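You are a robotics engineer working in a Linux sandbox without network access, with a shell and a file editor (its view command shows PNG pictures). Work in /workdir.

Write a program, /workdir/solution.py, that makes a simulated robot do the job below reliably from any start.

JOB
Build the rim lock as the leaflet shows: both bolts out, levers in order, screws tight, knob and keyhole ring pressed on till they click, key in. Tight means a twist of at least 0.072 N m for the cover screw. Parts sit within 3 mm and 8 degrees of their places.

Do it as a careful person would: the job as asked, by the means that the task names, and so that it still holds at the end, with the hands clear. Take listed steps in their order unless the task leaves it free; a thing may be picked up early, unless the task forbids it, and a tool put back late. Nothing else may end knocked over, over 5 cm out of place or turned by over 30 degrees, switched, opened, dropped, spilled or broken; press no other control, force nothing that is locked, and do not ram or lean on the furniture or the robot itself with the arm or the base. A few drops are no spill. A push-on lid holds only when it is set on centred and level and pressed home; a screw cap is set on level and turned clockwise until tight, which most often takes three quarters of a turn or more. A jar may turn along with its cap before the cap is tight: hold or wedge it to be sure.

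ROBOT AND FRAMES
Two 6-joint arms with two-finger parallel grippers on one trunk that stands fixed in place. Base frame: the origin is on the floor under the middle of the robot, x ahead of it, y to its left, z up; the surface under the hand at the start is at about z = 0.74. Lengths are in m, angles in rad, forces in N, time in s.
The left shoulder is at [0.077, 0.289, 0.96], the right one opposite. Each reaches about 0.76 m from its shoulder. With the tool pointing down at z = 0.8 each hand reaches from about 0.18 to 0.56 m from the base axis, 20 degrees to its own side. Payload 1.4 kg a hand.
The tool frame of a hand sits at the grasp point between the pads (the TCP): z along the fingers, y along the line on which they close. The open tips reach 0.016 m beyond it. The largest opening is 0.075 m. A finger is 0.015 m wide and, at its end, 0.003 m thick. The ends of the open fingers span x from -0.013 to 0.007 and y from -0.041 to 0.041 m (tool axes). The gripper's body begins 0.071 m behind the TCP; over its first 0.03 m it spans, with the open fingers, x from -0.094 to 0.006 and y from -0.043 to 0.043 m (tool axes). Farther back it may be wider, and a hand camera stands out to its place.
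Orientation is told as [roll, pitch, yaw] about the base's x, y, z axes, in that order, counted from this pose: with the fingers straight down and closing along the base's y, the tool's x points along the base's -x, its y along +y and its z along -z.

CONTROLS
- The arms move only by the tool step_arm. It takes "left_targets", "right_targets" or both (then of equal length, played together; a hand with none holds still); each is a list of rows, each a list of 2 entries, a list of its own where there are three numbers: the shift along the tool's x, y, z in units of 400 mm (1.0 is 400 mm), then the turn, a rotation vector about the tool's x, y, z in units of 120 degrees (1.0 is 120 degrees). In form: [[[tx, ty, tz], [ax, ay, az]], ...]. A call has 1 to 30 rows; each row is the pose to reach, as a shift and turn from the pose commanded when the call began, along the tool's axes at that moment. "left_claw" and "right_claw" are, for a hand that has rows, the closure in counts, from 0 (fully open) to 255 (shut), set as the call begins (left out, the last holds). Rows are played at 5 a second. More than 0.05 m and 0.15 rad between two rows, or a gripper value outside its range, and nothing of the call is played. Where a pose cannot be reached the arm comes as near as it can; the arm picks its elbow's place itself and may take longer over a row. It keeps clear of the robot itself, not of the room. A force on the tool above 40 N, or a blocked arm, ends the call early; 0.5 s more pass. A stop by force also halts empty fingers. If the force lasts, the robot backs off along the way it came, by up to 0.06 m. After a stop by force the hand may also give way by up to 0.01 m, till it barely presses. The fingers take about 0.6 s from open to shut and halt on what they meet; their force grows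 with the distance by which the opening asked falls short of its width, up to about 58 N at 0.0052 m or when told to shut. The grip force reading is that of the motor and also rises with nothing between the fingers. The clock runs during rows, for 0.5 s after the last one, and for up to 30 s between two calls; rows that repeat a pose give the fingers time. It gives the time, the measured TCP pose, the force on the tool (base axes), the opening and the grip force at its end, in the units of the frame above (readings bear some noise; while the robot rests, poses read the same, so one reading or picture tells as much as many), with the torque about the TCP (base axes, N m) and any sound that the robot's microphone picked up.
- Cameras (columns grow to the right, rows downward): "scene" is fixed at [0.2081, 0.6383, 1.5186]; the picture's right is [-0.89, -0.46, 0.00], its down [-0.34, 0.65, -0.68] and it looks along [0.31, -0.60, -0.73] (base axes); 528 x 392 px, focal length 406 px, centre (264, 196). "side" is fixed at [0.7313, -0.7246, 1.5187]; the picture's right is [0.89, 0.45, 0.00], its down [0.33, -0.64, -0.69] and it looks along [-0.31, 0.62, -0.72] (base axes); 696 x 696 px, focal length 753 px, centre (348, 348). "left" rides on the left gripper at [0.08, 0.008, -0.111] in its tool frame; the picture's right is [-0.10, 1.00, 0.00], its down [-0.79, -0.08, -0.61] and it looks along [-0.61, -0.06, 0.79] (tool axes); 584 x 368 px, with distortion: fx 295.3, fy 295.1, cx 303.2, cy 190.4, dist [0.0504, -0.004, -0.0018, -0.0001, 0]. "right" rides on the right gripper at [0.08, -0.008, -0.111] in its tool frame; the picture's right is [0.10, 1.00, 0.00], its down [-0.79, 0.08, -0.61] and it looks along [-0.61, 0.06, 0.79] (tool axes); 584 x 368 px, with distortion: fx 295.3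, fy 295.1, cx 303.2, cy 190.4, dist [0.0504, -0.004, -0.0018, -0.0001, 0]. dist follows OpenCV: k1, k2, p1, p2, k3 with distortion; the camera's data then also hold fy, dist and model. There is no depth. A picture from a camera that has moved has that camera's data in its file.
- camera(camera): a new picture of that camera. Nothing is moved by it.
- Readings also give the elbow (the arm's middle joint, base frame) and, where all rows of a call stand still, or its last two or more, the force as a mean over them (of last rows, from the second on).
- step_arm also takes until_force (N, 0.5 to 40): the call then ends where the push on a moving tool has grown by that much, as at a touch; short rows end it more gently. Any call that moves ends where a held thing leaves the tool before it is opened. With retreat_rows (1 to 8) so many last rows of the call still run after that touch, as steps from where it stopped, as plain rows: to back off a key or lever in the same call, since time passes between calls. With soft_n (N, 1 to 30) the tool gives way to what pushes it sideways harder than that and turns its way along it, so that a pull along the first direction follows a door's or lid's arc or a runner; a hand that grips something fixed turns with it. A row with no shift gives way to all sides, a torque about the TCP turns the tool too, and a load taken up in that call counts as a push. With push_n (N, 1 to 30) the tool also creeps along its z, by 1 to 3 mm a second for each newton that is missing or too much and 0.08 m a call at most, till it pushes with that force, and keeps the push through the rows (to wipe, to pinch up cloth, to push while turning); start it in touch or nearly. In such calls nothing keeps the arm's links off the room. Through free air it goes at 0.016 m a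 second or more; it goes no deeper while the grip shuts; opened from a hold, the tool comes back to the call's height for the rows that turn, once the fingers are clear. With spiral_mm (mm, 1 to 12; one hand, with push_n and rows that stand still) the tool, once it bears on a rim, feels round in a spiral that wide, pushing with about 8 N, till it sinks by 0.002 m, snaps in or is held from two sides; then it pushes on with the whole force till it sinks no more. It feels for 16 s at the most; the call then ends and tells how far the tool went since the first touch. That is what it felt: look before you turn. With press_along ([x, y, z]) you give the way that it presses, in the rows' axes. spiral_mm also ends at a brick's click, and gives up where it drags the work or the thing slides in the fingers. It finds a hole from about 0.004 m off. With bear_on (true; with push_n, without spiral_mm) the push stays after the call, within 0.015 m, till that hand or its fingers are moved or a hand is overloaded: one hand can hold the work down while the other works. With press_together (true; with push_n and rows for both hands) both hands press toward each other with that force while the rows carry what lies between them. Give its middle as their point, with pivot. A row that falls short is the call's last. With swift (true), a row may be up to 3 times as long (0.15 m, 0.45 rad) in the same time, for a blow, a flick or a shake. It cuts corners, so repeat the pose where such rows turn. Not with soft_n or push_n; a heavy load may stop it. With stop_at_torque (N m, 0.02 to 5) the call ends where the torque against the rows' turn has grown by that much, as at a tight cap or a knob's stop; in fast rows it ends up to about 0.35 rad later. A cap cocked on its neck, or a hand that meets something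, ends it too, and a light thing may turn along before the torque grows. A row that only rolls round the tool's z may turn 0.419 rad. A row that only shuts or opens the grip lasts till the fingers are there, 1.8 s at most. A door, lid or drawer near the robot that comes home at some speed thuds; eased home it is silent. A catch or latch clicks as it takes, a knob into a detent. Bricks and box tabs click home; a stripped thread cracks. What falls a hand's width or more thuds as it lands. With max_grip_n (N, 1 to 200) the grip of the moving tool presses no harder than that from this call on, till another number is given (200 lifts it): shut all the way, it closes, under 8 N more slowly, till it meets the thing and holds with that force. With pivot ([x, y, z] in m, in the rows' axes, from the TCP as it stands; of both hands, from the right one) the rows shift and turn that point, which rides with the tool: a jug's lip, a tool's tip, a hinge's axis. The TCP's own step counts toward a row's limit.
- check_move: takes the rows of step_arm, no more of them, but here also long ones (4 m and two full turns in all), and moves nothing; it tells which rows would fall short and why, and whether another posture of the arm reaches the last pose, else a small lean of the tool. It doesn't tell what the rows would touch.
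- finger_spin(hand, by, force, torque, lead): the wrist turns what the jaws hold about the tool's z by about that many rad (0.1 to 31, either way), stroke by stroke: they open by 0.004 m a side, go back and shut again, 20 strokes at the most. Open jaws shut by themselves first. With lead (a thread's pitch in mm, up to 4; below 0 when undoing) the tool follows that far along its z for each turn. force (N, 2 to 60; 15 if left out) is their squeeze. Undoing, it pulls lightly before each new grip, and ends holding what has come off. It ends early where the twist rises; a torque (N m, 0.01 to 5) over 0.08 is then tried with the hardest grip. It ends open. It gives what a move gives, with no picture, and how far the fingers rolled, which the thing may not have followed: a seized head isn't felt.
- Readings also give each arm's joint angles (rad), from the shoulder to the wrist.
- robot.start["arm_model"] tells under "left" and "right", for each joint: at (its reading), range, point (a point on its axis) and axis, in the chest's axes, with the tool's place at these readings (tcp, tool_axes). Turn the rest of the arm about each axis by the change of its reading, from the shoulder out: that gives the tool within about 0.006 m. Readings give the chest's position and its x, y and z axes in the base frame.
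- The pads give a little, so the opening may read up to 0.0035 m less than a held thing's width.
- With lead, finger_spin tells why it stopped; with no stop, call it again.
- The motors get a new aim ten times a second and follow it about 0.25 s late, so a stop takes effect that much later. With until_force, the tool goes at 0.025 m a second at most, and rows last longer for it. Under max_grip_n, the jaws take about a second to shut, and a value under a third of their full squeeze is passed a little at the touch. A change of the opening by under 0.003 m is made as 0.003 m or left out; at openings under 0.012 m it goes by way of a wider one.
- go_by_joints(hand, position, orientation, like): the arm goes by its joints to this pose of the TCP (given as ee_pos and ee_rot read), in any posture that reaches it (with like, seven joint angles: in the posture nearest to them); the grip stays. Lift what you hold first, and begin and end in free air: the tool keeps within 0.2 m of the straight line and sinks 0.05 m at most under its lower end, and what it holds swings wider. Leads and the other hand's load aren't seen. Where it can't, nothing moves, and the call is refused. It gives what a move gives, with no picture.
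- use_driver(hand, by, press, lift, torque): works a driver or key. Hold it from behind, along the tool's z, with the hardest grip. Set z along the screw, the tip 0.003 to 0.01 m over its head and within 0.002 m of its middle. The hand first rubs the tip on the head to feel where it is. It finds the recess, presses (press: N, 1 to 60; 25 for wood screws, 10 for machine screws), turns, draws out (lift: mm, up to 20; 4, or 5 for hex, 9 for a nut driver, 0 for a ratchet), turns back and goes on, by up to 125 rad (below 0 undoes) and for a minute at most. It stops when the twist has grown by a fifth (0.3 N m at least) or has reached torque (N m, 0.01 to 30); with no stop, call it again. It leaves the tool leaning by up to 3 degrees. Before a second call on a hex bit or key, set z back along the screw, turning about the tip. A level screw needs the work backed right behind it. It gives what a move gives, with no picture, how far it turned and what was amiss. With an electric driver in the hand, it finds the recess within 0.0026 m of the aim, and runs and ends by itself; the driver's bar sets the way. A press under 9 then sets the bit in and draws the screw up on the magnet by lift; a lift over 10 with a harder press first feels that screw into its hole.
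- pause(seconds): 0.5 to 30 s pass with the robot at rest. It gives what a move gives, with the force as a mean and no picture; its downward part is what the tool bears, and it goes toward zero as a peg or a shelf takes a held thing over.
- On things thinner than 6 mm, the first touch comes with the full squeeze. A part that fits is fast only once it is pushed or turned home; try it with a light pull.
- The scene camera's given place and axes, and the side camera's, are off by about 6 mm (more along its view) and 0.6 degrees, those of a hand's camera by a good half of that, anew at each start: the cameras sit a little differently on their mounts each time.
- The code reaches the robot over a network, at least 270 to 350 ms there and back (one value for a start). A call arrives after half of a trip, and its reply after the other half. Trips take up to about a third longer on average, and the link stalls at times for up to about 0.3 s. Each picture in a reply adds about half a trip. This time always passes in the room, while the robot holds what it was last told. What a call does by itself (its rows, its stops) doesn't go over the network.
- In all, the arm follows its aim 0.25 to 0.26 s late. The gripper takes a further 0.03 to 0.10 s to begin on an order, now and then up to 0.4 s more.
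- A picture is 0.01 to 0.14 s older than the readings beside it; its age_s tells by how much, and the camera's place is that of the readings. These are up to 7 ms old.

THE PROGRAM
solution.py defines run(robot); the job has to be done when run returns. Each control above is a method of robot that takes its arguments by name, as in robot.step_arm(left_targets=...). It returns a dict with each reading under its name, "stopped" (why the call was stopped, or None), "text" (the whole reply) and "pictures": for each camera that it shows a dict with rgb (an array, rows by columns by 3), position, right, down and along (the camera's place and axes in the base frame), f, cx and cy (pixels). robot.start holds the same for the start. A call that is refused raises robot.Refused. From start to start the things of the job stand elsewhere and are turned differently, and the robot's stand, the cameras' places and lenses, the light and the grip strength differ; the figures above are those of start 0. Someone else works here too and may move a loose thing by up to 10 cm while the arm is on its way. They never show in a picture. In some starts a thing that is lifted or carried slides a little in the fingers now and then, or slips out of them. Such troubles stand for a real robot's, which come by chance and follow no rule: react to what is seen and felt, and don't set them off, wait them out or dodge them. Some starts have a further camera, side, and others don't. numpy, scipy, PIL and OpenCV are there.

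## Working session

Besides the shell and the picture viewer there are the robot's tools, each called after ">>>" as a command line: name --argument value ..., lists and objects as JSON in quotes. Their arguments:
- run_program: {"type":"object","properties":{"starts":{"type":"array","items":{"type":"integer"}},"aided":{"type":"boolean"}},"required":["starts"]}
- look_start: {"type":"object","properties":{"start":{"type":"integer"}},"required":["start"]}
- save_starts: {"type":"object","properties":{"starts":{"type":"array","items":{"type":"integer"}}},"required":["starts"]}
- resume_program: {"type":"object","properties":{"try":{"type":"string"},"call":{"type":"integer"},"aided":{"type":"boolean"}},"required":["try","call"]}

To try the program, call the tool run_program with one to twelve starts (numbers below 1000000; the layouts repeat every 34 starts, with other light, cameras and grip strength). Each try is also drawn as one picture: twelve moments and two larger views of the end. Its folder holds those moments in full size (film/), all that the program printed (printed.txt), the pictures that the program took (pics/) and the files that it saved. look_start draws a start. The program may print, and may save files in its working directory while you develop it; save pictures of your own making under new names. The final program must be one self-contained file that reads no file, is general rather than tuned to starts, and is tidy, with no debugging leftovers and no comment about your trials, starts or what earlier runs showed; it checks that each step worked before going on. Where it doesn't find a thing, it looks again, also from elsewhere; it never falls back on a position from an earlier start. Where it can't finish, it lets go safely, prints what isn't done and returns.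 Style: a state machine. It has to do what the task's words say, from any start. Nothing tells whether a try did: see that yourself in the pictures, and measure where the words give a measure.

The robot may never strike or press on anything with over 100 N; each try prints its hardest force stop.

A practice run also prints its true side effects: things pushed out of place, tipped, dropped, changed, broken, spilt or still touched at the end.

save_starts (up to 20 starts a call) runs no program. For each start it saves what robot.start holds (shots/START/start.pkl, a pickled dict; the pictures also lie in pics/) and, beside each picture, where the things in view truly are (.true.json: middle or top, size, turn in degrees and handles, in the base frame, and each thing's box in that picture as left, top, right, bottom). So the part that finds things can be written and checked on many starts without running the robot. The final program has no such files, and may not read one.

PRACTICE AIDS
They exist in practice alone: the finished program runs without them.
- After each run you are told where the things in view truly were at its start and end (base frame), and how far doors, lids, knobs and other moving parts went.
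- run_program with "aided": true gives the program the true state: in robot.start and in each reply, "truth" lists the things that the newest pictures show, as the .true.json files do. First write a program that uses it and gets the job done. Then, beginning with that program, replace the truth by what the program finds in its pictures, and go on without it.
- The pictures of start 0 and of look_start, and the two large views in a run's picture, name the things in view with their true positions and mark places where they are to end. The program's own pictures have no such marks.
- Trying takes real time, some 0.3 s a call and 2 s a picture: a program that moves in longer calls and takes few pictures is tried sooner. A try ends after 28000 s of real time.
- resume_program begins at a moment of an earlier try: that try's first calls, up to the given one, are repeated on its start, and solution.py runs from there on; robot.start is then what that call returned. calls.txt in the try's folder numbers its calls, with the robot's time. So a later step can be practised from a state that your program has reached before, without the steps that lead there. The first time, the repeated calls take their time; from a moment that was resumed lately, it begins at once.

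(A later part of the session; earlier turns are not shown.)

```bash
cd /workdir && cat src/e_find.py src/d_view.py src/d_wfit.py
```

```text
# ---------------------------------------------------------------- finding things by their colours

def ramp(values, low, high):
    return np.clip((values - low) / (high - low), 0, 1)


def sharpness(sights):
    """How large the table looks along some lines of sight; 1 from 250 mm straight above."""
    return np.abs(sights[..., 2]) * 250 / (sights ** 2).sum(-1)


def silhouette(view, things, grow):
    """Marks the pixels that some things may cover."""
    mask = np.zeros(view.rgb.shape[:2], np.uint8)
    for shape, where in things:
        for corners in shape.corners:
            points = apply(where, corners)
            points = points[(points - view.eye) @ view.camera[:3, 2] > 10]
            if len(points) > 2:
                cv2.fillConvexPoly(mask, cv2.convexHull(np.rint(view.project(points)).astype(np.int32)), 1)
    return cv2.dilate(mask, np.ones((2 * grow + 1,) * 2, np.uint8)) > 0


def clarity(view, cameras, spots):
    """From 0 to 1, how well each spot on the table would show if a picture were taken from each of some poses."""
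    free = np.pad(~silhouette(view, view.hand_shapes(), 14)[14:-14, 14:-14], 14).astype(np.float32)
    return np.array([sample(free, view.project(apply(view.camera @ inv(camera), spots)))
                     * ramp(sharpness(spots - camera[:3, 3]), 0.28, 0.55).astype(np.float32) for camera in cameras])


def materials(view):
    """How much each pixel looks like each material, from 0 to 255, judged against the table near it."""
    tints = view.tints(0.8)
    light, green, blue = np.moveaxis(tints, -1, 0)
    free = ~silhouette(view, view.hand_shapes(), 4)
    teal = free & (green > 0.1) & (green < 0.45) & (blue < 0.7 * green + 0.02) & (blue > -0.15)
    usual = np.median(tints[teal], axis=0) if teal.sum() > 500 else np.array([4.9, 0.2, 0.0])
    plain = free & (np.abs(green - usual[1]) < 0.09) & (np.abs(blue - usual[2]) < 0.06)
    bright = (light > usual[0] + 0.3) & (green > -0.03) & (blue > -0.15)
    broad = cv2.morphologyEx((bright | ~free).astype(np.uint8), cv2.MORPH_OPEN, np.ones((61, 61), np.uint8)) > 0
    sunlit = free & bright & (broad | (green > 0.06))
    weights = ((plain & (light > usual[0] - 0.25)) | sunlit).astype(np.float32)[..., None]
    sums = cv2.GaussianBlur(np.dstack([tints * weights, weights]), (0, 0), 14)
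    light, green, blue = np.moveaxis(tints - (sums[..., :3] + 0.01 * usual) / (sums[..., 3:] + 0.01), -1, 0)
    warm = ramp(-green - blue, 0.22, 0.42) * ramp(-blue, 0.02, 0.1)
    dark = ramp(-light, -0.3, -0.1) * ramp(blue - green, 0.1, 0.2) * (1 - warm)
    foreign = np.maximum(ramp(-green, 0.04, 0.11), ramp(np.abs(blue), 0.1, 0.2))
    glaring = ramp(light, 0.05, 0.25) * foreign
    shares = {"free": free, "table": 1 - foreign, "any": foreign, "warm": warm, "dark": dark, "steel": foreign * (1 - warm),
              "brass": np.maximum(warm, glaring), "white": glaring * ramp(blue, -0.22, -0.12),
              "yellow": ramp(-blue, 0.3, 0.5) * ramp(-green, 0.1, 0.2), "red": ramp(blue - green, 0.5, 0.8),
              "green": ramp(green - blue, 0.25, 0.5), "blue": ramp(blue, 0.2, 0.35)}
    return {name: (share * 255).astype(np.uint8) for name, share in shares.items()}


class Chart:
    """What some pictures show of a level plane, seen from above.

    For each material named, `looks` tells from -1 to 1 how much each cell looks like it; slightly below 0 where it was not seen.
    """
    CELL = 2.0
    LOW, HIGH = np.array([150.0, -660.0]), np.array([830.0, 600.0])

    def __init__(self, views, height, known, *names):
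        eyes = np.array([view.eye[:2] for view in views])
        self.low = np.maximum(self.LOW, eyes.min(0) - 420)
        axes = [np.arange(a, b, self.CELL) for a, b in zip(self.low, np.minimum(self.HIGH, eyes.max(0) + 420))]
        self.cells = np.dstack([*np.meshgrid(*axes, indexing="ij"), np.full([len(a) for a in axes], height)])
        votes, weights = -0.0002, 0.001
        for view in views:
            view.materials = view.materials or materials(view)
            uv = view.project(self.cells).astype(np.float32)
            clear = ((view.materials["free"] > 0) & ~silhouette(view, known, 2)).astype(np.float32)
            weight = cv2.remap(clear, uv, None, cv2.INTER_LINEAR) * sharpness(self.cells - view.eye).astype(np.float32) ** 4
            shares = np.array([cv2.remap(view.materials[name], uv, None, cv2.INTER_LINEAR) for name in names])
            votes, weights = votes + weight * (shares / np.float32(127.5) - 1), weights + weight
        self.looks = votes / weights


def table_top(looks):
    """Marks the cells of a chart that lie within the table's edges, given how much each looks like the table."""
    plain, patch = (looks > 0.3).astype(np.uint8), np.ones((11, 11), np.uint8)
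    plain = cv2.morphologyEx(plain, cv2.MORPH_OPEN, patch, borderValue=0)
    return plain.any() and cv2.fillConvexPoly(plain, cv2.convexHull(cv2.findNonZero(plain)), 1) > 0


def stencils(shape, rest, yaws):
    """For each yaw, weights over the shape's footprint and over a band round it."""
    stride = 2 if shape.radius > 50 else 1
    voxels = stride * np.argwhere(shape.voxels[::stride, ::stride, ::stride])
    points = apply(rest, shape.origin + (voxels + 0.5) * shape.VOXEL)[:, :2]
    half = int(np.linalg.norm(points, axis=1).max() / Chart.CELL) + 10
    fine = np.zeros((4 * (2 * half + 1),) * 2, np.uint8)
    fine[tuple((4 * (points / Chart.CELL + half + 0.5)).astype(int).T)] = 1
    fine = cv2.morphologyEx(fine, cv2.MORPH_CLOSE, np.ones((3, 3), np.uint8))
    away = ndimage.distance_transform_edt(1 - fine) * Chart.CELL / 4
    masks = np.dstack([fine, (away > 2 + shape.radius / 60) & (away < 7 + shape.radius / 20)]).astype(np.float32)
    masks = cv2.resize(masks, None, fx=0.25, fy=0.25, interpolation=cv2.INTER_AREA)
    for yaw in yaws:
        turned = cv2.warpAffine(masks, cv2.getRotationMatrix2D((half, half), yaw, 1), masks.shape[:2])
        yield np.moveaxis(turned / turned.sum((0, 1)), -1, 0)


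def likely_places(part, rest, views, known, count):
    """The places at which the colours best suit the part, as (suitability, frame on the table)."""
    mark = part.mark or part.shape
    chart = Chart(views, TABLE + apply(rest, mark.centre)[2], known, part.colour, part.ground or part.colour)
    inside, around = chart.looks[0], chart.looks[1] * (1 if part.ground else -1)
    top = table_top(around) if part.ground == "table" else True
    if part.cue == "tint":    # it might be the end of something larger
        around = around - 4 * np.maximum(-around - 0.25, 0)
    yaws = [0.0] if part.is_round(rest) else np.arange(0, 360, np.clip(600 / mark.radius, 4, 20))
    best, headings = np.full_like(inside, -1), np.zeros_like(inside)
    for yaw, (inner, outer) in zip(yaws, stencils(mark, rest, yaws)):
        fit = (cv2.filter2D(inside, -1, inner, borderType=cv2.BORDER_CONSTANT)
               + cv2.filter2D(around, -1, outer, borderType=cv2.BORDER_CONSTANT)) / 2
        headings[fit > best], best = yaw, np.maximum(best, fit)
    best *= top
    peaks = np.argwhere((best == ndimage.maximum_filter(best, int(mark.radius / 5) + 5)) & (best > 0.22))
    peaks = sorted(map(tuple, peaks), key=lambda cell: -best[cell])[:count]
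    return [(best[i, j], flat(*chart.cells[i, j, :2], TABLE, float(headings[i, j]))) for i, j in peaks]


def best_views(views, shape, where, known, count):
    """The pictures that show most of a shape, and show it largest."""
    points = apply(where, shape.some(40))
    worth = [view.sees(points, known).mean() ** 2 * view.eye[2] / np.linalg.norm(view.eye - points.mean(0)) ** 2
             for view in views]
    return [views[k] for k in np.argsort(worth)[::-1][:count] if worth[k] > 0.3 * max(worth)]


def fit_lying(part, guess, views, known):
    """Score and pose of a part that lies about where its colours were seen."""
    shift, yaw = 4 + part.shape.radius / 30, 6 + 400 / part.shape.radius
    match = Match(views, part.shape, known, part.cue)
    frame = pose(apply(guess, part.shape.centre))
    stride = max(1.0, shift / 6)
    yaws = [0] if part.is_round(guess) else steps(yaw, min(5.0, 150 * stride / part.shape.radius))
    guess = match.search(guess, frame, steps(shift, stride), steps(shift, stride), [0], [0], [0], yaws)
    if part.rock:
        for scale in (1, 0.5):
            rock = steps(part.rock * scale, 4 * scale)
            guess = match.search(guess, frame, *[steps(6 * scale, 3 * scale)] * 2, rock, rock, rock, steps(2, 2) * scale)
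    found = match.refine(guess, frame, part.looseness + sigmas((0, 0, 0.8), 0))
    return match.score(found), found


def score_singly(part, where, views, known):
    """A part's mean score by both cues in each picture by itself, since each camera may be a little off."""
    matches = [Match([view], part.shape, known, cue) for view in views for cue in ("shade", "tint")]
    frame, doubt = pose(apply(where, part.shape.centre)), sigmas((1.5, 1.5, 0.5), (0.3, 0.3, 3))
    return np.mean([match.score(match.refine(where, frame, doubt)) for match in matches])


def search(part, rest, views, known):
    """Sightings of a part as (likelihood, pose), the best first."""
    sightings, middle = [], pose(apply(rest, (part.mark or part.shape).centre) * (1, 1, 0))
    for suitability, place in likely_places(part, rest, views, known, 6 if part.cue == "tint" else 3):
        chosen = best_views(views, part.shape, place @ rest, known, 3)
        score, found = max((fit_lying(part, place @ middle @ flat(0, 0, 0, flip) @ inv(middle) @ rest, chosen, known)
                            for flip in ((0,) if part.is_round(rest) else (0, 180))), key=lambda fit: fit[0])
        if (gaps(apply(found, part.shape.some(100)), known) < 0.5).mean() < 0.15:
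            score = score_singly(part, found, chosen, known) if part.cue == "tint" and chosen else score
            sightings.append((score * suitability, found))
    return sorted(sightings, key=lambda s: -s[0])
# ---------------------------------------------------------------- pictures and edge fitting

def sample(image, uv):
    """Bilinear samples of an image at an array of pixel positions."""
    count = uv[..., 0].size
    grid = np.zeros((count // 1024 + 1, 1024, 2), np.float32)
    grid.reshape(-1, 2)[:count] = uv.reshape(-1, 2)
    values = cv2.remap(image, grid, None, cv2.INTER_LINEAR, borderMode=cv2.BORDER_REPLICATE)
    return values.reshape(-1, *image.shape[2:])[:count].reshape(uv.shape[:-1] + image.shape[2:])


def colour_balance(rgb):
    """Gains that undo a camera's colour cast, judged by the greenest part of a picture, which is the table."""
    pixels = cv2.blur(rgb, (5, 5)).reshape(-1, 3) + 8.0
    green = pixels[:, 1] / pixels[:, 0]
    table = np.median(pixels[green > np.percentile(green, 75)], axis=0)
    return np.float32(TABLE_COLOUR * table[1] / table)


class View:
    """One picture of a hand camera, with the camera's pose and the hand's own shapes in its frame."""
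    COLOURS = np.array([[0.3, 0.55, 0.15], [0.6, -0.6, 0.0], [0.4, 0.4, -0.8]], np.float32)

    def __init__(self, picture, camera=None):
        self.picture, self.rgb = picture, picture["rgb"]
        self.focal = np.array([picture["f"], picture["fy"]])
        self.middle = np.array([picture["cx"], picture["cy"]]) - 0.5
        self.distortion = np.array(picture["dist"])
        self.camera, self.balance = camera, 1.0
        self.hand = []
        self.materials = None
        self.scene = {}

    @property
    def eye(self):
        return self.camera[:3, 3]

    def project(self, points):
        """Pixel positions; points out of sight land far outside the picture."""
        local = (points - self.eye) @ self.camera[:3, :3]
        xy = local[..., :2] / np.maximum(local[..., 2:], 1e-3)
        xy = np.clip(xy, -2, 2)
        x, y = xy[..., 0], xy[..., 1]
        k1, k2, p1, p2 = self.distortion[:4]
        r = x * x + y * y
        skew = np.stack([2 * p1 * x * y + p2 * (r + 2 * x * x), p1 * (r + 2 * y * y) + 2 * p2 * x * y], -1)
        return (xy * (1 + k1 * r + k2 * r * r)[..., None] + skew) * self.focal + self.middle

    def ground(self, height):
        """The point of a level plane that each pixel shows."""
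        uv = np.dstack(np.meshgrid(*map(np.arange, self.rgb.shape[1::-1])))
        xy = cv2.undistortPoints(((uv - self.middle) / self.focal).reshape(-1, 1, 2), np.eye(3), self.distortion)
        rays = np.dstack([xy.reshape(uv.shape), np.ones(uv.shape[:2])]) @ self.camera[:3, :3].T
        return self.eye + rays * (height - self.eye[2]) / np.minimum(rays[..., 2:], -0.05)

    def keep(self, things):
        """Makes it a picture to compare later ones with, by noting where the things now are."""
        self.scene = {thing: thing.where for thing in things}
        return self

    def shows(self, uv, margin=3):
        return ((uv > margin) & (uv < np.array(self.rgb.shape[1::-1]) - 1 - margin)).all(-1)

    def tints(self, blur):
        """Log of brightness, of green over red and of blue over green at each pixel."""
        rgb = (cv2.GaussianBlur(np.float32(self.rgb), (0, 0), blur) + 8) * self.balance
        r, g, b = np.moveaxis(np.log(np.minimum(rgb, 255 * np.min(self.balance))), -1, 0)
        return np.dstack([(r + g + b) / 3, g - r, b - g])

    def slopes(self, cue, coarse):
        """Gradients as a tensor per pixel, scaled so that the picture's grain is about 1.

        The cue "shade" takes brightness and colour, "tint" only the table's green, which
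        passes over the highlights on steel.
        """
        if coarse:
            tensor = self.slopes(cue, False)
            return cv2.GaussianBlur(tensor / (1 + (tensor[..., :1] + tensor[..., 2:]) / 30), (0, 0), 1.0)
        if cue == "shade":
            image = cv2.GaussianBlur(self.rgb.astype(np.float32), (0, 0), 0.7) @ self.COLOURS.T
            least = 0.004 * cv2.GaussianBlur(image[..., 0], (0, 0), 4)[..., None] + 0.1
        else:
            image, least = self.tints(0.9)[..., 1:] * np.float32([1, 0]), 0.002
        gx, gy = (cv2.Scharr(image, cv2.CV_32F, *d) / 32 for d in ((1, 0), (0, 1)))
        scale = np.hypot(1.5 * np.median(np.abs(gx[:150:2, ::2]), axis=(0, 1)), least).astype(np.float32) * 1.7
        gx, gy = gx / scale, gy / scale
        return np.dstack([np.einsum("ijk,ijk->ij", a, b) for a, b in ((gx, gx), (gx, gy), (gy, gy))])

    def contrast(self, uv, normals, cue, coarse=False):
        """Strength of the edge that runs across each normal, less that of one along it."""
        xx, xy, yy = np.moveaxis(sample(self.slopes(cue, coarse), uv), -1, 0)
        u, v = np.moveaxis(normals.astype(np.float32), -1, 0)
        across = np.maximum(xx * (u * u) + xy * (2 * u * v) + yy * (v * v), 0)
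        return np.maximum(np.sqrt(across) - np.sqrt(np.maximum(xx + yy - across, 0)), 0)

    def hand_shapes(self):
        return [(shape, self.camera @ where) for shape, where in self.hand]

    def sees(self, points, things=()):
        """Tells which points lie in the picture, hidden neither by the hand nor by the things."""
        seen = self.shows(self.project(points))
        for shape, where in [*self.hand_shapes(), *things]:
            back = inv(where)
            seen[seen] = ~shape.hides(apply(back, points[seen]), apply(back, self.eye))
        return seen

    def visible_edges(self, shape, where, others=(), most=10000):
        """Points and tangents, in the shape's frame, of its edges that this picture shows."""
        rows = shape.edges(apply(inv(where), self.eye))
        rows = rows[::len(rows) // most + 1]
        probes = apply(where, rows[:, :3] + 0.5 * rows[:, 6:])
        rows = rows[self.sees(probes, [(shape, where), *others]) & (probes[:, 2] > TABLE - 3)]
        return rows[:, :3], rows[:, 3:6]

    def outline(self, points, tangents):
        """Pixel positions, unit normals and lengths in pixels of edge pieces."""
        uv = self.project(points)
        along = self.project(points + tangents) - uv
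        return uv, unit(along[..., ::-1] * (1, -1)), np.linalg.norm(along, axis=-1)

    def edge_offsets(self, uv, normals, spread, cue):
        """How far along each normal the picture's nearest edge lies, and how far to trust it."""
        steps = np.arange(-np.ceil(2.5 * spread + 1), np.ceil(2.5 * spread + 1) + 0.1, 0.5)
        across = normals[:, None]
        line, along = uv[:, None] + across * steps[:, None], across[..., ::-1] * (1, -1)
        profile = sum(self.contrast(line + s * along, across, cue) for s in (-1, 0, 1)) / 3
        before, here, after = profile[:, :-4], profile[:, 2:-2], profile[:, 4:]
        peak = (here >= profile[:, 1:-3]) & (here > profile[:, 3:-1]) & (here > np.maximum(before, after))
        offsets = steps[2:-2] + 0.5 * (after - before) / np.maximum(2 * here - before - after, 1e-6)
        votes = peak * np.sqrt(here) * here ** 2 / (here ** 2 + 6) * np.exp(-0.5 * (offsets / spread) ** 2)
        return (votes * np.where(peak, offsets, 0)).sum(1) / (votes.sum(1) + 1e-9), votes.sum(1) / (votes.sum(1) + 0.7)



def twist_about(frame, twist):
    """The motion, in the base frame, of a twist given in the axes of `frame`."""
    return frame @ pose(twist[:3], rot(twist[3:])) @ inv(frame)


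def pixel_motion(view, points, frame):
    """How the points' pixels move with each of the six parts of a twist."""
    axes = frame[:3, :3].T
    moves = [*axes, *np.cross(axes[:, None], points - frame[:3, 3])]
    uv = view.project(points)
    return np.stack([(view.project(points + 1e-3 * move) - uv) * 1e3 for move in moves], -1)


class Match:
    """Lays a shape's edges over those in some pictures."""

    def __init__(self, views, shape, others=(), cue="shade"):
        self.views, self.shape, self.others, self.cue = views, shape, others, cue
        self.covariance = None

    def _edges(self, where, most):
        """For each picture, up to `most` of the visible edge pieces in the shape's own frame."""
        for view in self.views:
            points, tangents = view.visible_edges(self.shape, where, self.others, most)
            if len(points) > 5:
                yield view, points, tangents

    def search(self, guess, frame, *ranges):
        """The best of the poses on a grid of twists (six ranges, in mm and degrees) about `frame`."""
        twists = np.array(list(itertools.product(*ranges))) * sigmas(1, 1)
        total = -1e-4 * np.linalg.norm(twists, axis=1)
        for view, points, tangents in self._edges(guess, 500):
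            points, tangents = apply(guess, points), tangents @ guess[:3, :3].T
            uv, normals, lengths = view.outline(points, tangents)
            motion = pixel_motion(view, points, frame).reshape(-1, 6)
            for chunk in np.array_split(np.arange(len(twists)), len(twists) // 2000 + 1):
                moved = uv + (twists[chunk] @ motion.T).reshape(len(chunk), -1, 2)
                contrast = view.contrast(moved, normals, self.cue, coarse=True)
                total[chunk] += (contrast / (contrast + 2)) @ np.minimum(lengths, 1.5)
        return twist_about(frame, twists[total.argmax()]) @ guess

    def refine(self, guess, frame, doubt, spreads=(2.5, 1.5, 1, 0.7, 0.7)):
        """Least-squares pose near the guess; `doubt` holds the guess's spread in the axes of `frame`."""
        twist, where = np.zeros(6), guess
        for step, spread in enumerate(spreads):
            if step in (0, len(spreads) - 2):
                edges = list(self._edges(where, 2500))
            normal, pull = np.diag(doubt ** -2.0), -twist / doubt ** 2
            for view, points, tangents in edges:
                points = apply(where, points)
                uv, normals, lengths = view.outline(points, tangents @ where[:3, :3].T)
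                offsets, trust = view.edge_offsets(uv, normals, spread, self.cue)
                rows = np.einsum("nik,ni->nk", pixel_motion(view, points, frame), normals)
                weights = trust * np.minimum(lengths, 1.5) / (2 + spread ** 2)
                normal += (rows.T * weights) @ rows
                pull += rows.T @ (weights * offsets)
            twist += np.linalg.solve(normal, pull * (1.5 if step < len(spreads) - 1 else 1))
            where = twist_about(frame, twist) @ guess
        axes = np.kron(np.eye(2), frame[:3, :3])
        self.covariance = axes @ np.linalg.inv(normal) @ axes.T
        return where

    def ribbing(self, view, where):
        """A factor for how plainly a picture shows the coils of a spring; 1 if it cannot tell."""
        if self.shape is not SPRING or np.linalg.norm(view.eye - where[:3, 3]) > 280:
            return 1.0
        points = apply(where, [(x, 0, z) for x in (-2, 0, 2) for z in steps(9, 0.5)])
        uv, normals, _ = view.outline(points, where[:3, 2])
        contrast = view.contrast(uv, normals[:, ::-1] * (1, -1), "shade")[view.sees(points, self.others)]
        return (np.sum(0.3 + 2.5 * contrast / (contrast + 3)) + 10) / (len(contrast) + 10)

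    def score(self, where):
        """The share, from 0 to 1, of the shape's visible edges that the pictures bear out."""
        found, expected = 0.0, 15.0
        for view, points, tangents in self._edges(where, 1500):
            uv, normals, lengths = view.outline(apply(where, points), tangents @ where[:3, :3].T)
            found += view.edge_offsets(uv, normals, 0.7, self.cue)[1] @ np.minimum(lengths, 1.5) * self.ribbing(view, where)
            expected += np.minimum(lengths, 1.5).sum()
        return found / expected
```

```bash
cd /workdir && cat src/f_arm.py; cat tools/sub.py; cat tools/plans.py
```

```text
# ---------------------------------------------------------------- one arm

TIPS = 16 * Z


def hand_points(opening):
    """Points on the fingers, palm, wrist and camera, in the tool's frame."""
    points = []
    for z in (16, 14, 11, 8, 4, 0, -5, -11, -18, -26, -37, -50):
        back, front, inner, outer = (np.interp(-z, -FINGER[:, 0], column) for column in FINGER.T[1:])
        points += [(x, side * (opening / 2 + y), z) for x in np.linspace(back, front, 5 if z > 6 else 7)
                   for y in (inner, outer) for side in (1, -1)]
    points += itertools.product(np.linspace(-94, 9, 6), np.linspace(-48, 48, 6), [-55])
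    points += itertools.product((-94, -44, 9), (-48, 48), (-80, -105))
    points += itertools.product((-85, -44, -5), (-38, 38), (-140, -200))
    points += itertools.product((40, 74, 102), (-20, 20), (-104, -132))
    return np.array(points)


def hand_shapes(opening):
    return [(FINGERS[side], pose((0, side * opening / 2, 0))) for side in (1, -1)] + [(PALM, pose())]


def platform_gap(points):
    """How far points stay from the platform that the arms stand on."""
    return np.maximum(points[..., 0] - 160, points[..., 2] - 860)


def glide(start, end, stride=30.0, with_start=False):
    """Evenly spaced poses on the straight way from start to end."""
    shift, swing = end[:3, 3] - start[:3, 3], rotvec(end[:3, :3] @ start[:3, :3].T)
    count = int(max(np.linalg.norm(shift) / stride, np.linalg.norm(swing) / 0.1)) + 1
    return [nudged(start, np.r_[shift, swing] * k / count, start[:3, 3]) for k in range(not with_start, count + 1)]


def way_in(tools):
    """The direction from which the open hand comes to a thing that lies on the bench."""
    return unit(Z - 2 * tools[..., :3, 2])


def camera_pose(picture):
    axes = np.array([picture["right"], picture["down"], picture["along"]]).T
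    return pose(np.array(picture["position"]) * 1000, Rotation.from_matrix(axes).as_matrix())


class Uncharted:
    """What is taken for granted about the bench until it has been surveyed."""
    HEADROOM = 90

    def roof(self, points):
        return TABLE + 35

    def leaflet_gap(self, points):
        return LEAFLET_FOOT + LEAFLET_SLOPE * (points[..., 2] - TABLE) - points[..., 0]


class Arm:
    """Moves one hand in true coordinates and takes its pictures.

    The motors' readings are off by a constant angle and a little sag at each joint, and the
    camera and the shoulder sit a little off their mounts. `errors` holds all that once it has
    been measured. The first joint also has some play, which is kept track of as it turns.
    """
    SAFE_HEIGHT = TABLE + 125
    LAG = np.array([2.5, 3.5, 6.5, 6.5, 2.8, 3.0]) / 1000
    SHAKE = np.outer([1, -0.85, 0.7, -0.55, 0.4, -0.25, 0.1, 0], [8, 12, -11, 16, 12, 14]) / 1000
    ERROR_DOUBT = np.r_[np.radians([2.0] * 6), 5e-5, 8e-5, 2e-4, 2e-4, sigmas(0.8, 0.3), sigmas(5, 0.7)]
    PLAY = 0.0015
    STIFFNESS = np.array([80, 80, 80, 10, 10, 10]) * 1000.0
    ATTITUDES = [turn(Z, yaw) @ turn(Y, -tilt) @ turn(X, lean) @ HAND_DOWN
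                 for yaw in range(-165, 180, 15) for tilt in (-20, -10, 0, 10, 20, 30) for lean in (-15, 0, 15)]

    def __init__(self, robot, side):
        self.robot, self.side = robot, side
        self.sign = 1 if side == "left" else -1
        self.linkage = Linkage(robot.start["arm_model"][side], np.array(robot.start["chest position"]))
        self.swing, self.play_taken, self.clicked = 0.0, 0.0, False
        self.take(robot.start)
        self.lose_aim()
        self.mount = inv(self.reading) @ camera_pose(robot.start["pictures"][side])
        self.balance = colour_balance(robot.start["pictures"][side]["rgb"])
        self.errors = np.zeros(len(self.ERROR_DOUBT))
        self.unload()
        self.ground = Uncharted()

    def take(self, reply):
        """Keeps the readings of a reply."""
        orientation = Rotation.from_euler("xyz", reply[f"{self.side}_ee_rot"]).as_matrix() @ HAND_DOWN
        reading = pose(np.array(reply[f"{self.side}_ee_pos"]) * 1000, orientation)
        swing = self.linkage.joints(reading)[0]
        self.swing, self.play_taken = swing, np.clip(self.play_taken + self.swing - swing, -self.PLAY, self.PLAY)
        self.reading = nudged(reading, np.r_[0, 0, 0, Z * self.play_taken], self.linkage.base)
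        self.opening = reply[f"{self.side}_opening"] * 1000
        self.clicked |= bool(re.search("heard:.*(snap|click)", reply["text"]))
        self.reply = reply

    # ---- readings and true poses

    def camera(self, reading, errors):
        joints = self.linkage.joints(reading)
        frames = self.linkage.frames(joints)
        weight = apply(reading, (-44, 0, -110))
        levers = [np.cross(f[:3, k], f[:3, 3] - weight)[2] for f, k in zip(frames[1:5], Linkage.AXES[1:5])]
        joints += errors[:6] + np.r_[0, errors[6:10] * levers, 0]
        camera = self.linkage.tool(joints) @ self.mount @ pose(errors[10:13], rot(errors[13:16]))
        return nudged(camera, errors[16:], self.linkage.base)

    def true_pose(self, reading):
        return self.camera(reading, self.errors) @ inv(self.mount)

    @property
    def tool(self):
        return self.true_pose(self.reading)

    def rough_joints(self, tools):
        shoulder = nudged(pose(), self.errors[16:], self.linkage.base)
        mount = self.mount @ pose(self.errors[10:13], rot(self.errors[13:16]))
        return self.linkage.joints(inv(shoulder) @ tools @ self.mount @ inv(mount)) - self.errors[:6]

    def leeway(self, tools):
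        return self.linkage.leeway(self.rough_joints(tools))

    def reading_for(self, tool):
        if self.leeway(tool) < -3:
            raise Setback(f"a pose is out of the {self.side} arm's reach")
        reading = self.linkage.tool(self.rough_joints(tool))
        return reading @ inv(self.true_pose(reading)) @ tool

    # ---- moves

    def lose_aim(self):
        self.aim, self.aim_known = self.reading, False

    def try_play(self, aims, **options):
        """Commands a row of poses, given as the motors read them, and tells whether it was played to its end."""
        for chunk in np.array_split(np.array(aims), (len(aims) - 1) // 30 + 1):
            rows = [[list(s[:3, 3] / 400), list(np.degrees(rotvec(s[:3, :3])) / 120)] for s in inv(self.aim) @ chunk]
            self.take(self.robot.step_arm(**{f"{self.side}_targets": rows}, **options))
            self.aim = chunk[-1]
            if self.reply["stopped"] or "out of reach" in self.reply["text"]:
                self.lose_aim()
                return False
        return True

    def play(self, aims, **options):
        if not self.try_play(aims, **options):
            raise Setback(self.reply["stopped"] or f"the {self.side} hand fell short of a pose")

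    def compliance(self, tool, point=TIPS):
        """By how much each joint's aim has to lead for every newton that a point of the tool presses down."""
        frames = self.linkage.frames(self.rough_joints(tool) + self.errors[:6])
        arms = [np.cross(apply(frames[-1], point) - f[:3, 3], f[:3, k])[2] for f, k in zip(frames, Linkage.AXES)]
        return np.nan_to_num(arms) / self.STIFFNESS

    def droop(self, tool):
        """By how much the load pulls each joint down."""
        return self.weight * self.compliance(tool, self.load.mean(0)) if self.weight else 0.0

    def aims_for(self, tools, forces=0.0, point=TIPS):
        """Aims that take the hand from the first of some poses through the others, pressing down with some forces.

        Each leads its pose by as much as friction, the load and the force hold the joints back.
        """
        joints, lags = self.linkage.joints(np.array([self.reading_for(tool) for tool in tools])), [np.zeros(6)]
        for turned in np.nan_to_num(np.diff(joints, axis=0)):
            lags.append(np.clip(lags[-1] + 2 * turned, -self.LAG, self.LAG))
        leads = np.array(lags) - self.droop(tools[-1]) + np.outer(forces, self.compliance(tools[-1], point))
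        return list(self.linkage.tool(joints + leads)[1:])

    def move(self, target, stride=15.0, force=0.0):
        self.follow(self.aims_for(glide(self.tool, target, stride, True), force))

    def rock(self, aims):
        """Plays aims that swing to and fro and die away, which leaves the first joint in the middle of its play."""
        self.play(glide(self.aim, aims[0], 15.0) + aims[1:])
        self.play_taken = 0.0
        self.take(self.reply)

    def ease(self, target, *onward, force=0.0):
        """Goes to a pose, shakes the friction out of the joints there, and goes on through some further poses."""
        joints = self.linkage.joints(self.reading_for(target)) - self.droop(target)
        forces = force * np.linspace(0, 1, len(onward) + 1) ** 4
        self.rock([*self.linkage.tool(joints + np.r_[self.SHAKE[-1:], self.SHAKE]), *self.aims_for([target, *onward], forces)])

    def land(self, target, way, height):
        """Comes straight down on a pose, and again if the fingertips end too far off. They may stop short on the table."""
        short = max(TABLE + 1.3 - apply(target, hand_points(self.opening))[:, 2].min(), 0)
        lead = np.zeros(3)
        for attempt in range(6):
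            goal = shifted(target, lead - min(2 * short, 2) * Z)
            self.ease(*glide(shifted(goal, height * way), goal, 4.0, True))
            miss = twist_between(self.tool, target, TIPS)[:3]
            miss[2] = min(miss[2] + short, 0) if short else miss[2]
            harmless = 0.4 * (miss @ target[:3, 1]) * target[:3, 1]
            if np.linalg.norm((miss - harmless) / (1.3, 1.3, 0.8)) < 1 + attempt / 5 or np.linalg.norm(miss) > 10:
                break
            lead = np.clip(lead + 0.4 * miss, -1.5, 1.5)
        if np.linalg.norm(miss) > 4:
            raise Setback(f"something is in the way of the {self.side} hand")

    def press(self):
        """Presses straight down, harder and harder, till something clicks or the robot will press no more."""
        start, compliance = self.aim, self.compliance(self.tool)
        for force in (6, 10, 14, 18, 22, 26, 30, 33, 40):
            aim = self.linkage.tool(self.linkage.joints(start) + compliance * force)
            if not self.try_play(glide(self.aim, aim, 6.0) + [aim] * 2):
                return
            if self.clicked:
                break
        self.play(glide(self.aim, start, 10.0))

    def drag(self, by):
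        """Bears lightly on what the fingertips touch, and draws it along."""
        start = self.tool
        self.move(start, force=3.0)
        self.move(shifted(start, by), 5.0, 3.0)
        self.move(shifted(self.tool, 20 * Z))

    def outline(self, joints):
        """Where the points of the hand and of its load truly are at some joint angles."""
        return apply(self.true_pose(self.linkage.tool(joints)), np.vstack([hand_points(self.opening), self.load]))

    def lifted(self, joints, rise, back):
        """Joint angles with the tool that much higher and nearer. At its limits the arm draws in and the wrist gives way."""
        inward = -turn(Z, np.degrees(joints[0])) @ X
        options = self.linkage.joints(np.array([shifted(self.linkage.tool(joints), Z * rise + inward * (back + by))
                                                for by in np.linspace(0, rise, 8)]))
        bent = np.nan_to_num(options[:, 2], nan=-np.pi) > min(joints[2], self.linkage.STRETCHED + 0.06) - 1e-6
        chosen = options[bent.argmax()] if bent.any() else joints
        return np.clip(chosen, self.linkage.limits[:, 0] + 0.02, self.linkage.limits[:, 1] - 0.02)

    def route(self, start, end, level):
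        """Joint angles for the way up, across and down. The hand and its load cross above a level, clear of the leaflet."""
        def climb(joints, back=0.0):
            rise = max(0.0, level - self.outline(joints)[:, 2].min())
            return [self.lifted(joints, by, back) for by in np.linspace(0, rise, int(rise / 20) + 2)]

        def leaflet_gap(way):
            return min(self.ground.leaflet_gap(self.outline(joints)).min() for joints in way)

        up, down = climb(start), climb(end)
        sweep = np.linspace(up[-1], down[-1], int(np.abs(down[-1] - up[-1]).max() / 0.09) + 2)
        for back in range(0, 200, 30):
            across = [climb(joints, back)[-1] for joints in sweep]
            if leaflet_gap(across) > min(20, leaflet_gap([up[-1], down[-1]]) - 4):
                break
        return up, across, down[::-1]

    def travel(self, target):
        """Goes to a pose in free air, no higher than it takes to clear what lies beneath the way."""
        start, end = self.linkage.joints(self.reading), self.linkage.joints(self.reading_for(target))
        points = np.vstack([self.outline(joints) for joints in self.route(start, end, self.SAFE_HEIGHT)[1]])
        spare = (points[:, 2] - self.ground.roof(points)).min() - self.ground.HEADROOM
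        up, across, down = self.route(start, end, self.SAFE_HEIGHT - max(spare, 0))
        if not self.aim_known:
            self.follow(self.linkage.tool(np.array(up)))
            self.regain_aim()
            up = up[-1:]
        self.follow(self.linkage.tool(np.array([*up[1:], *across, *down]) - self.droop(target)))

    def unload(self):
        self.load, self.weight = np.zeros((0, 3)), 0.0

    def follow(self, poses):
        self.play([aim for a, b in zip([self.aim, *poses], poses) for aim in glide(a, b, 40.0)])

    def regain_aim(self):
        """Commands an absolute pose, so that the relative rows count from a known one."""
        angles = Rotation.from_matrix(self.aim[:3, :3] @ HAND_DOWN).as_euler("xyz")
        self.take(self.robot.go_by_joints(hand=self.side, position=list(self.aim[:3, 3] / 1000),
                                          orientation=list(angles)))
        self.aim_known = True

    def set_opening(self, width, force=200):
        claw = int(np.clip(round(255 * (1 - width / WIDEST)), 0, 255))
        for play in (self.try_play, self.play):
            if play([self.aim] * (4 if force > 8 else 8), max_grip_n=force, **{f"{self.side}_claw": claw}):
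                break

    def open_wide(self):
        if self.opening < WIDEST - 1:
            self.set_opening(WIDEST)

    def withdraw(self):
        """Lets go of whatever the fingers may have caught, and takes them back and up as far as that can be done."""
        self.unload()
        self.try_play(glide(self.aim, self.reading))
        self.set_opening(self.opening + 4)
        self.try_play(glide(self.aim, shifted(self.reading, 30 * way_in(self.reading)), 8.0))

    @property
    def rest(self):
        return pose((230, self.sign * 400, 960), turn(Z, self.sign * 20) @ HAND_DOWN)

    @property
    def parked(self):
        return np.linalg.norm((self.tool - self.rest)[:3, 3]) < 40

    def park(self):
        if not self.parked:
            self.travel(self.rest)

    # ---- pictures

    def place(self, view):
        """Sets the camera's pose, its colours and the hand's shapes of a picture by the present calibration."""
        view.camera, view.balance = self.camera(view.reading, self.errors), self.balance
        view.hand = [(shape, inv(self.mount) @ where) for shape, where in view.shapes]

    def look(self):
        self.take(self.robot.pause(seconds=0.5))
        view = View(self.robot.camera(camera=self.side)["pictures"][self.side])
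        view.arm, view.reading, view.shapes = self, self.reading, hand_shapes(self.opening)
        self.place(view)
        return view

    def find_eye(self, pictures):
        """Measures where the camera sits on the hand, from the mean of some pictures of the open fingers."""
        hand = pose(Z * 2 * TABLE)
        view = View(dict(pictures[0], rgb=np.mean([picture["rgb"] for picture in pictures], axis=0)), hand @ self.mount)
        match = Match([view], open_jaws(self.sign))
        jaws = match.search(hand, view.camera, steps(9, 0.6), steps(9, 0.6), steps(15, 1.5), [0], [0], [0])
        jaws = match.refine(jaws, view.camera, sigmas(4, 0.2), (2.5, 2, 1.5, 1, 0.7, 0.7, 0.7))
        self.mount = inv(jaws) @ view.camera

    def vantages(self, spot, distances):
        """Reachable poses from which the camera has a spot in plain sight, and how poor each view is."""
        sight = self.mount[:3, :3] @ unit(np.array([0, -0.27, 1]))
        tools = np.array([pose(spot - r @ (self.mount[:3, 3] + sight * d), r) for d in distances for r in self.ATTITUDES])
        slants = np.degrees(np.arccos(-tools[:, 2, :3] @ sight))
        flaws = np.maximum(slants, 22) + np.repeat(distances, len(self.ATTITUDES)) / 8 - min(distances) / 8
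        ok = self.leeway(tools) > 5
        points = apply_each(tools[ok], hand_points(WIDEST)[::3])
        ok[ok] = ((points[..., 2] > self.ground.roof(points) + 35) & (self.ground.leaflet_gap(points) > 15)
                  & (platform_gap(points) > 25)).all(1)
        return tools[ok], flaws[ok]

    def effort(self, tools):
        """Degrees by which the busiest joint has to turn to get to each pose."""
        return np.degrees(np.abs(self.rough_joints(tools) - self.linkage.joints(self.reading)).max(-1))

    def look_at(self, spot, distances):
        tools, flaws = self.vantages(spot, distances)
        if not len(tools):
            raise Setback(f"the {self.side} camera cannot be brought to a place")
        self.travel(tools[np.argmin(flaws + 0.25 * self.effort(tools))])
        return self.look()

    def stereo(self, spot, tools, flaws):
        """How poor the best pair of some vantages is that see a spot from well apart, and that pair."""
        if not len(tools):
            return np.inf, []
        sights = unit(apply_each(tools, self.mount[None, :3, 3])[:, 0] - spot)
        some = np.argsort(flaws + 0.05 * self.effort(tools))[:400]
        apart = np.degrees(np.arccos(np.clip(sights[some] @ sights[some].T, -1, 1)))
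        joints = np.degrees(self.rough_joints(tools[some]))
        costs = (flaws[some, None] + flaws[some] + 1.5 * np.maximum(32 - apart, 0)
                 + 0.05 * np.abs(joints[:, None] - joints).max(-1))
        return costs.min(), tools[some[list(np.unravel_index(costs.argmin(), costs.shape))]]
def sub(f,a,b):
    f='/workdir/src/'+f if '/' not in f else f
    s=open(f).read(); assert s.count(a)==1,(f,a,s.count(a)); open(f,'w').write(s.replace(a,b))
def cut(f,start,end,new):
    """replaces from `start` up to (not including) `end`"""
    f='/workdir/src/'+f if '/' not in f else f
    s=open(f).read(); assert s.count(start)==1,(f,start,s.count(start)); i=s.index(start); j=s.index(end,i+1) if end else len(s); open(f,'w').write(s[:i]+new+s[j:])
import sys; sys.path.insert(0,'/workdir/tools')
from snap import *
for n in map(int,sys.argv[1:]):
    B=layout(n); out=[]; t0=time.time()
    for p in B.parts:
        if p.where is not None:
            try:
                pl=Planner(B,p).best()
                if not np.isfinite(pl.cost): raise Setback()
                kind='D%s'%pl.drag[:2].round() if pl.drag is not None else 'H' if pl.taker else 'R' if pl.stop is not None else ''
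                out.append('%s:%s%s%.0f'%(p.name[:3],pl.arm.side[0],kind,pl.cost))
            except Setback as e: out.append(p.name[:3]+':XXX'); why(B,p)
        p.where=B.case.where@p.home
    print(n,' '.join(out),'%.0fs'%(time.time()-t0),flush=True)
```

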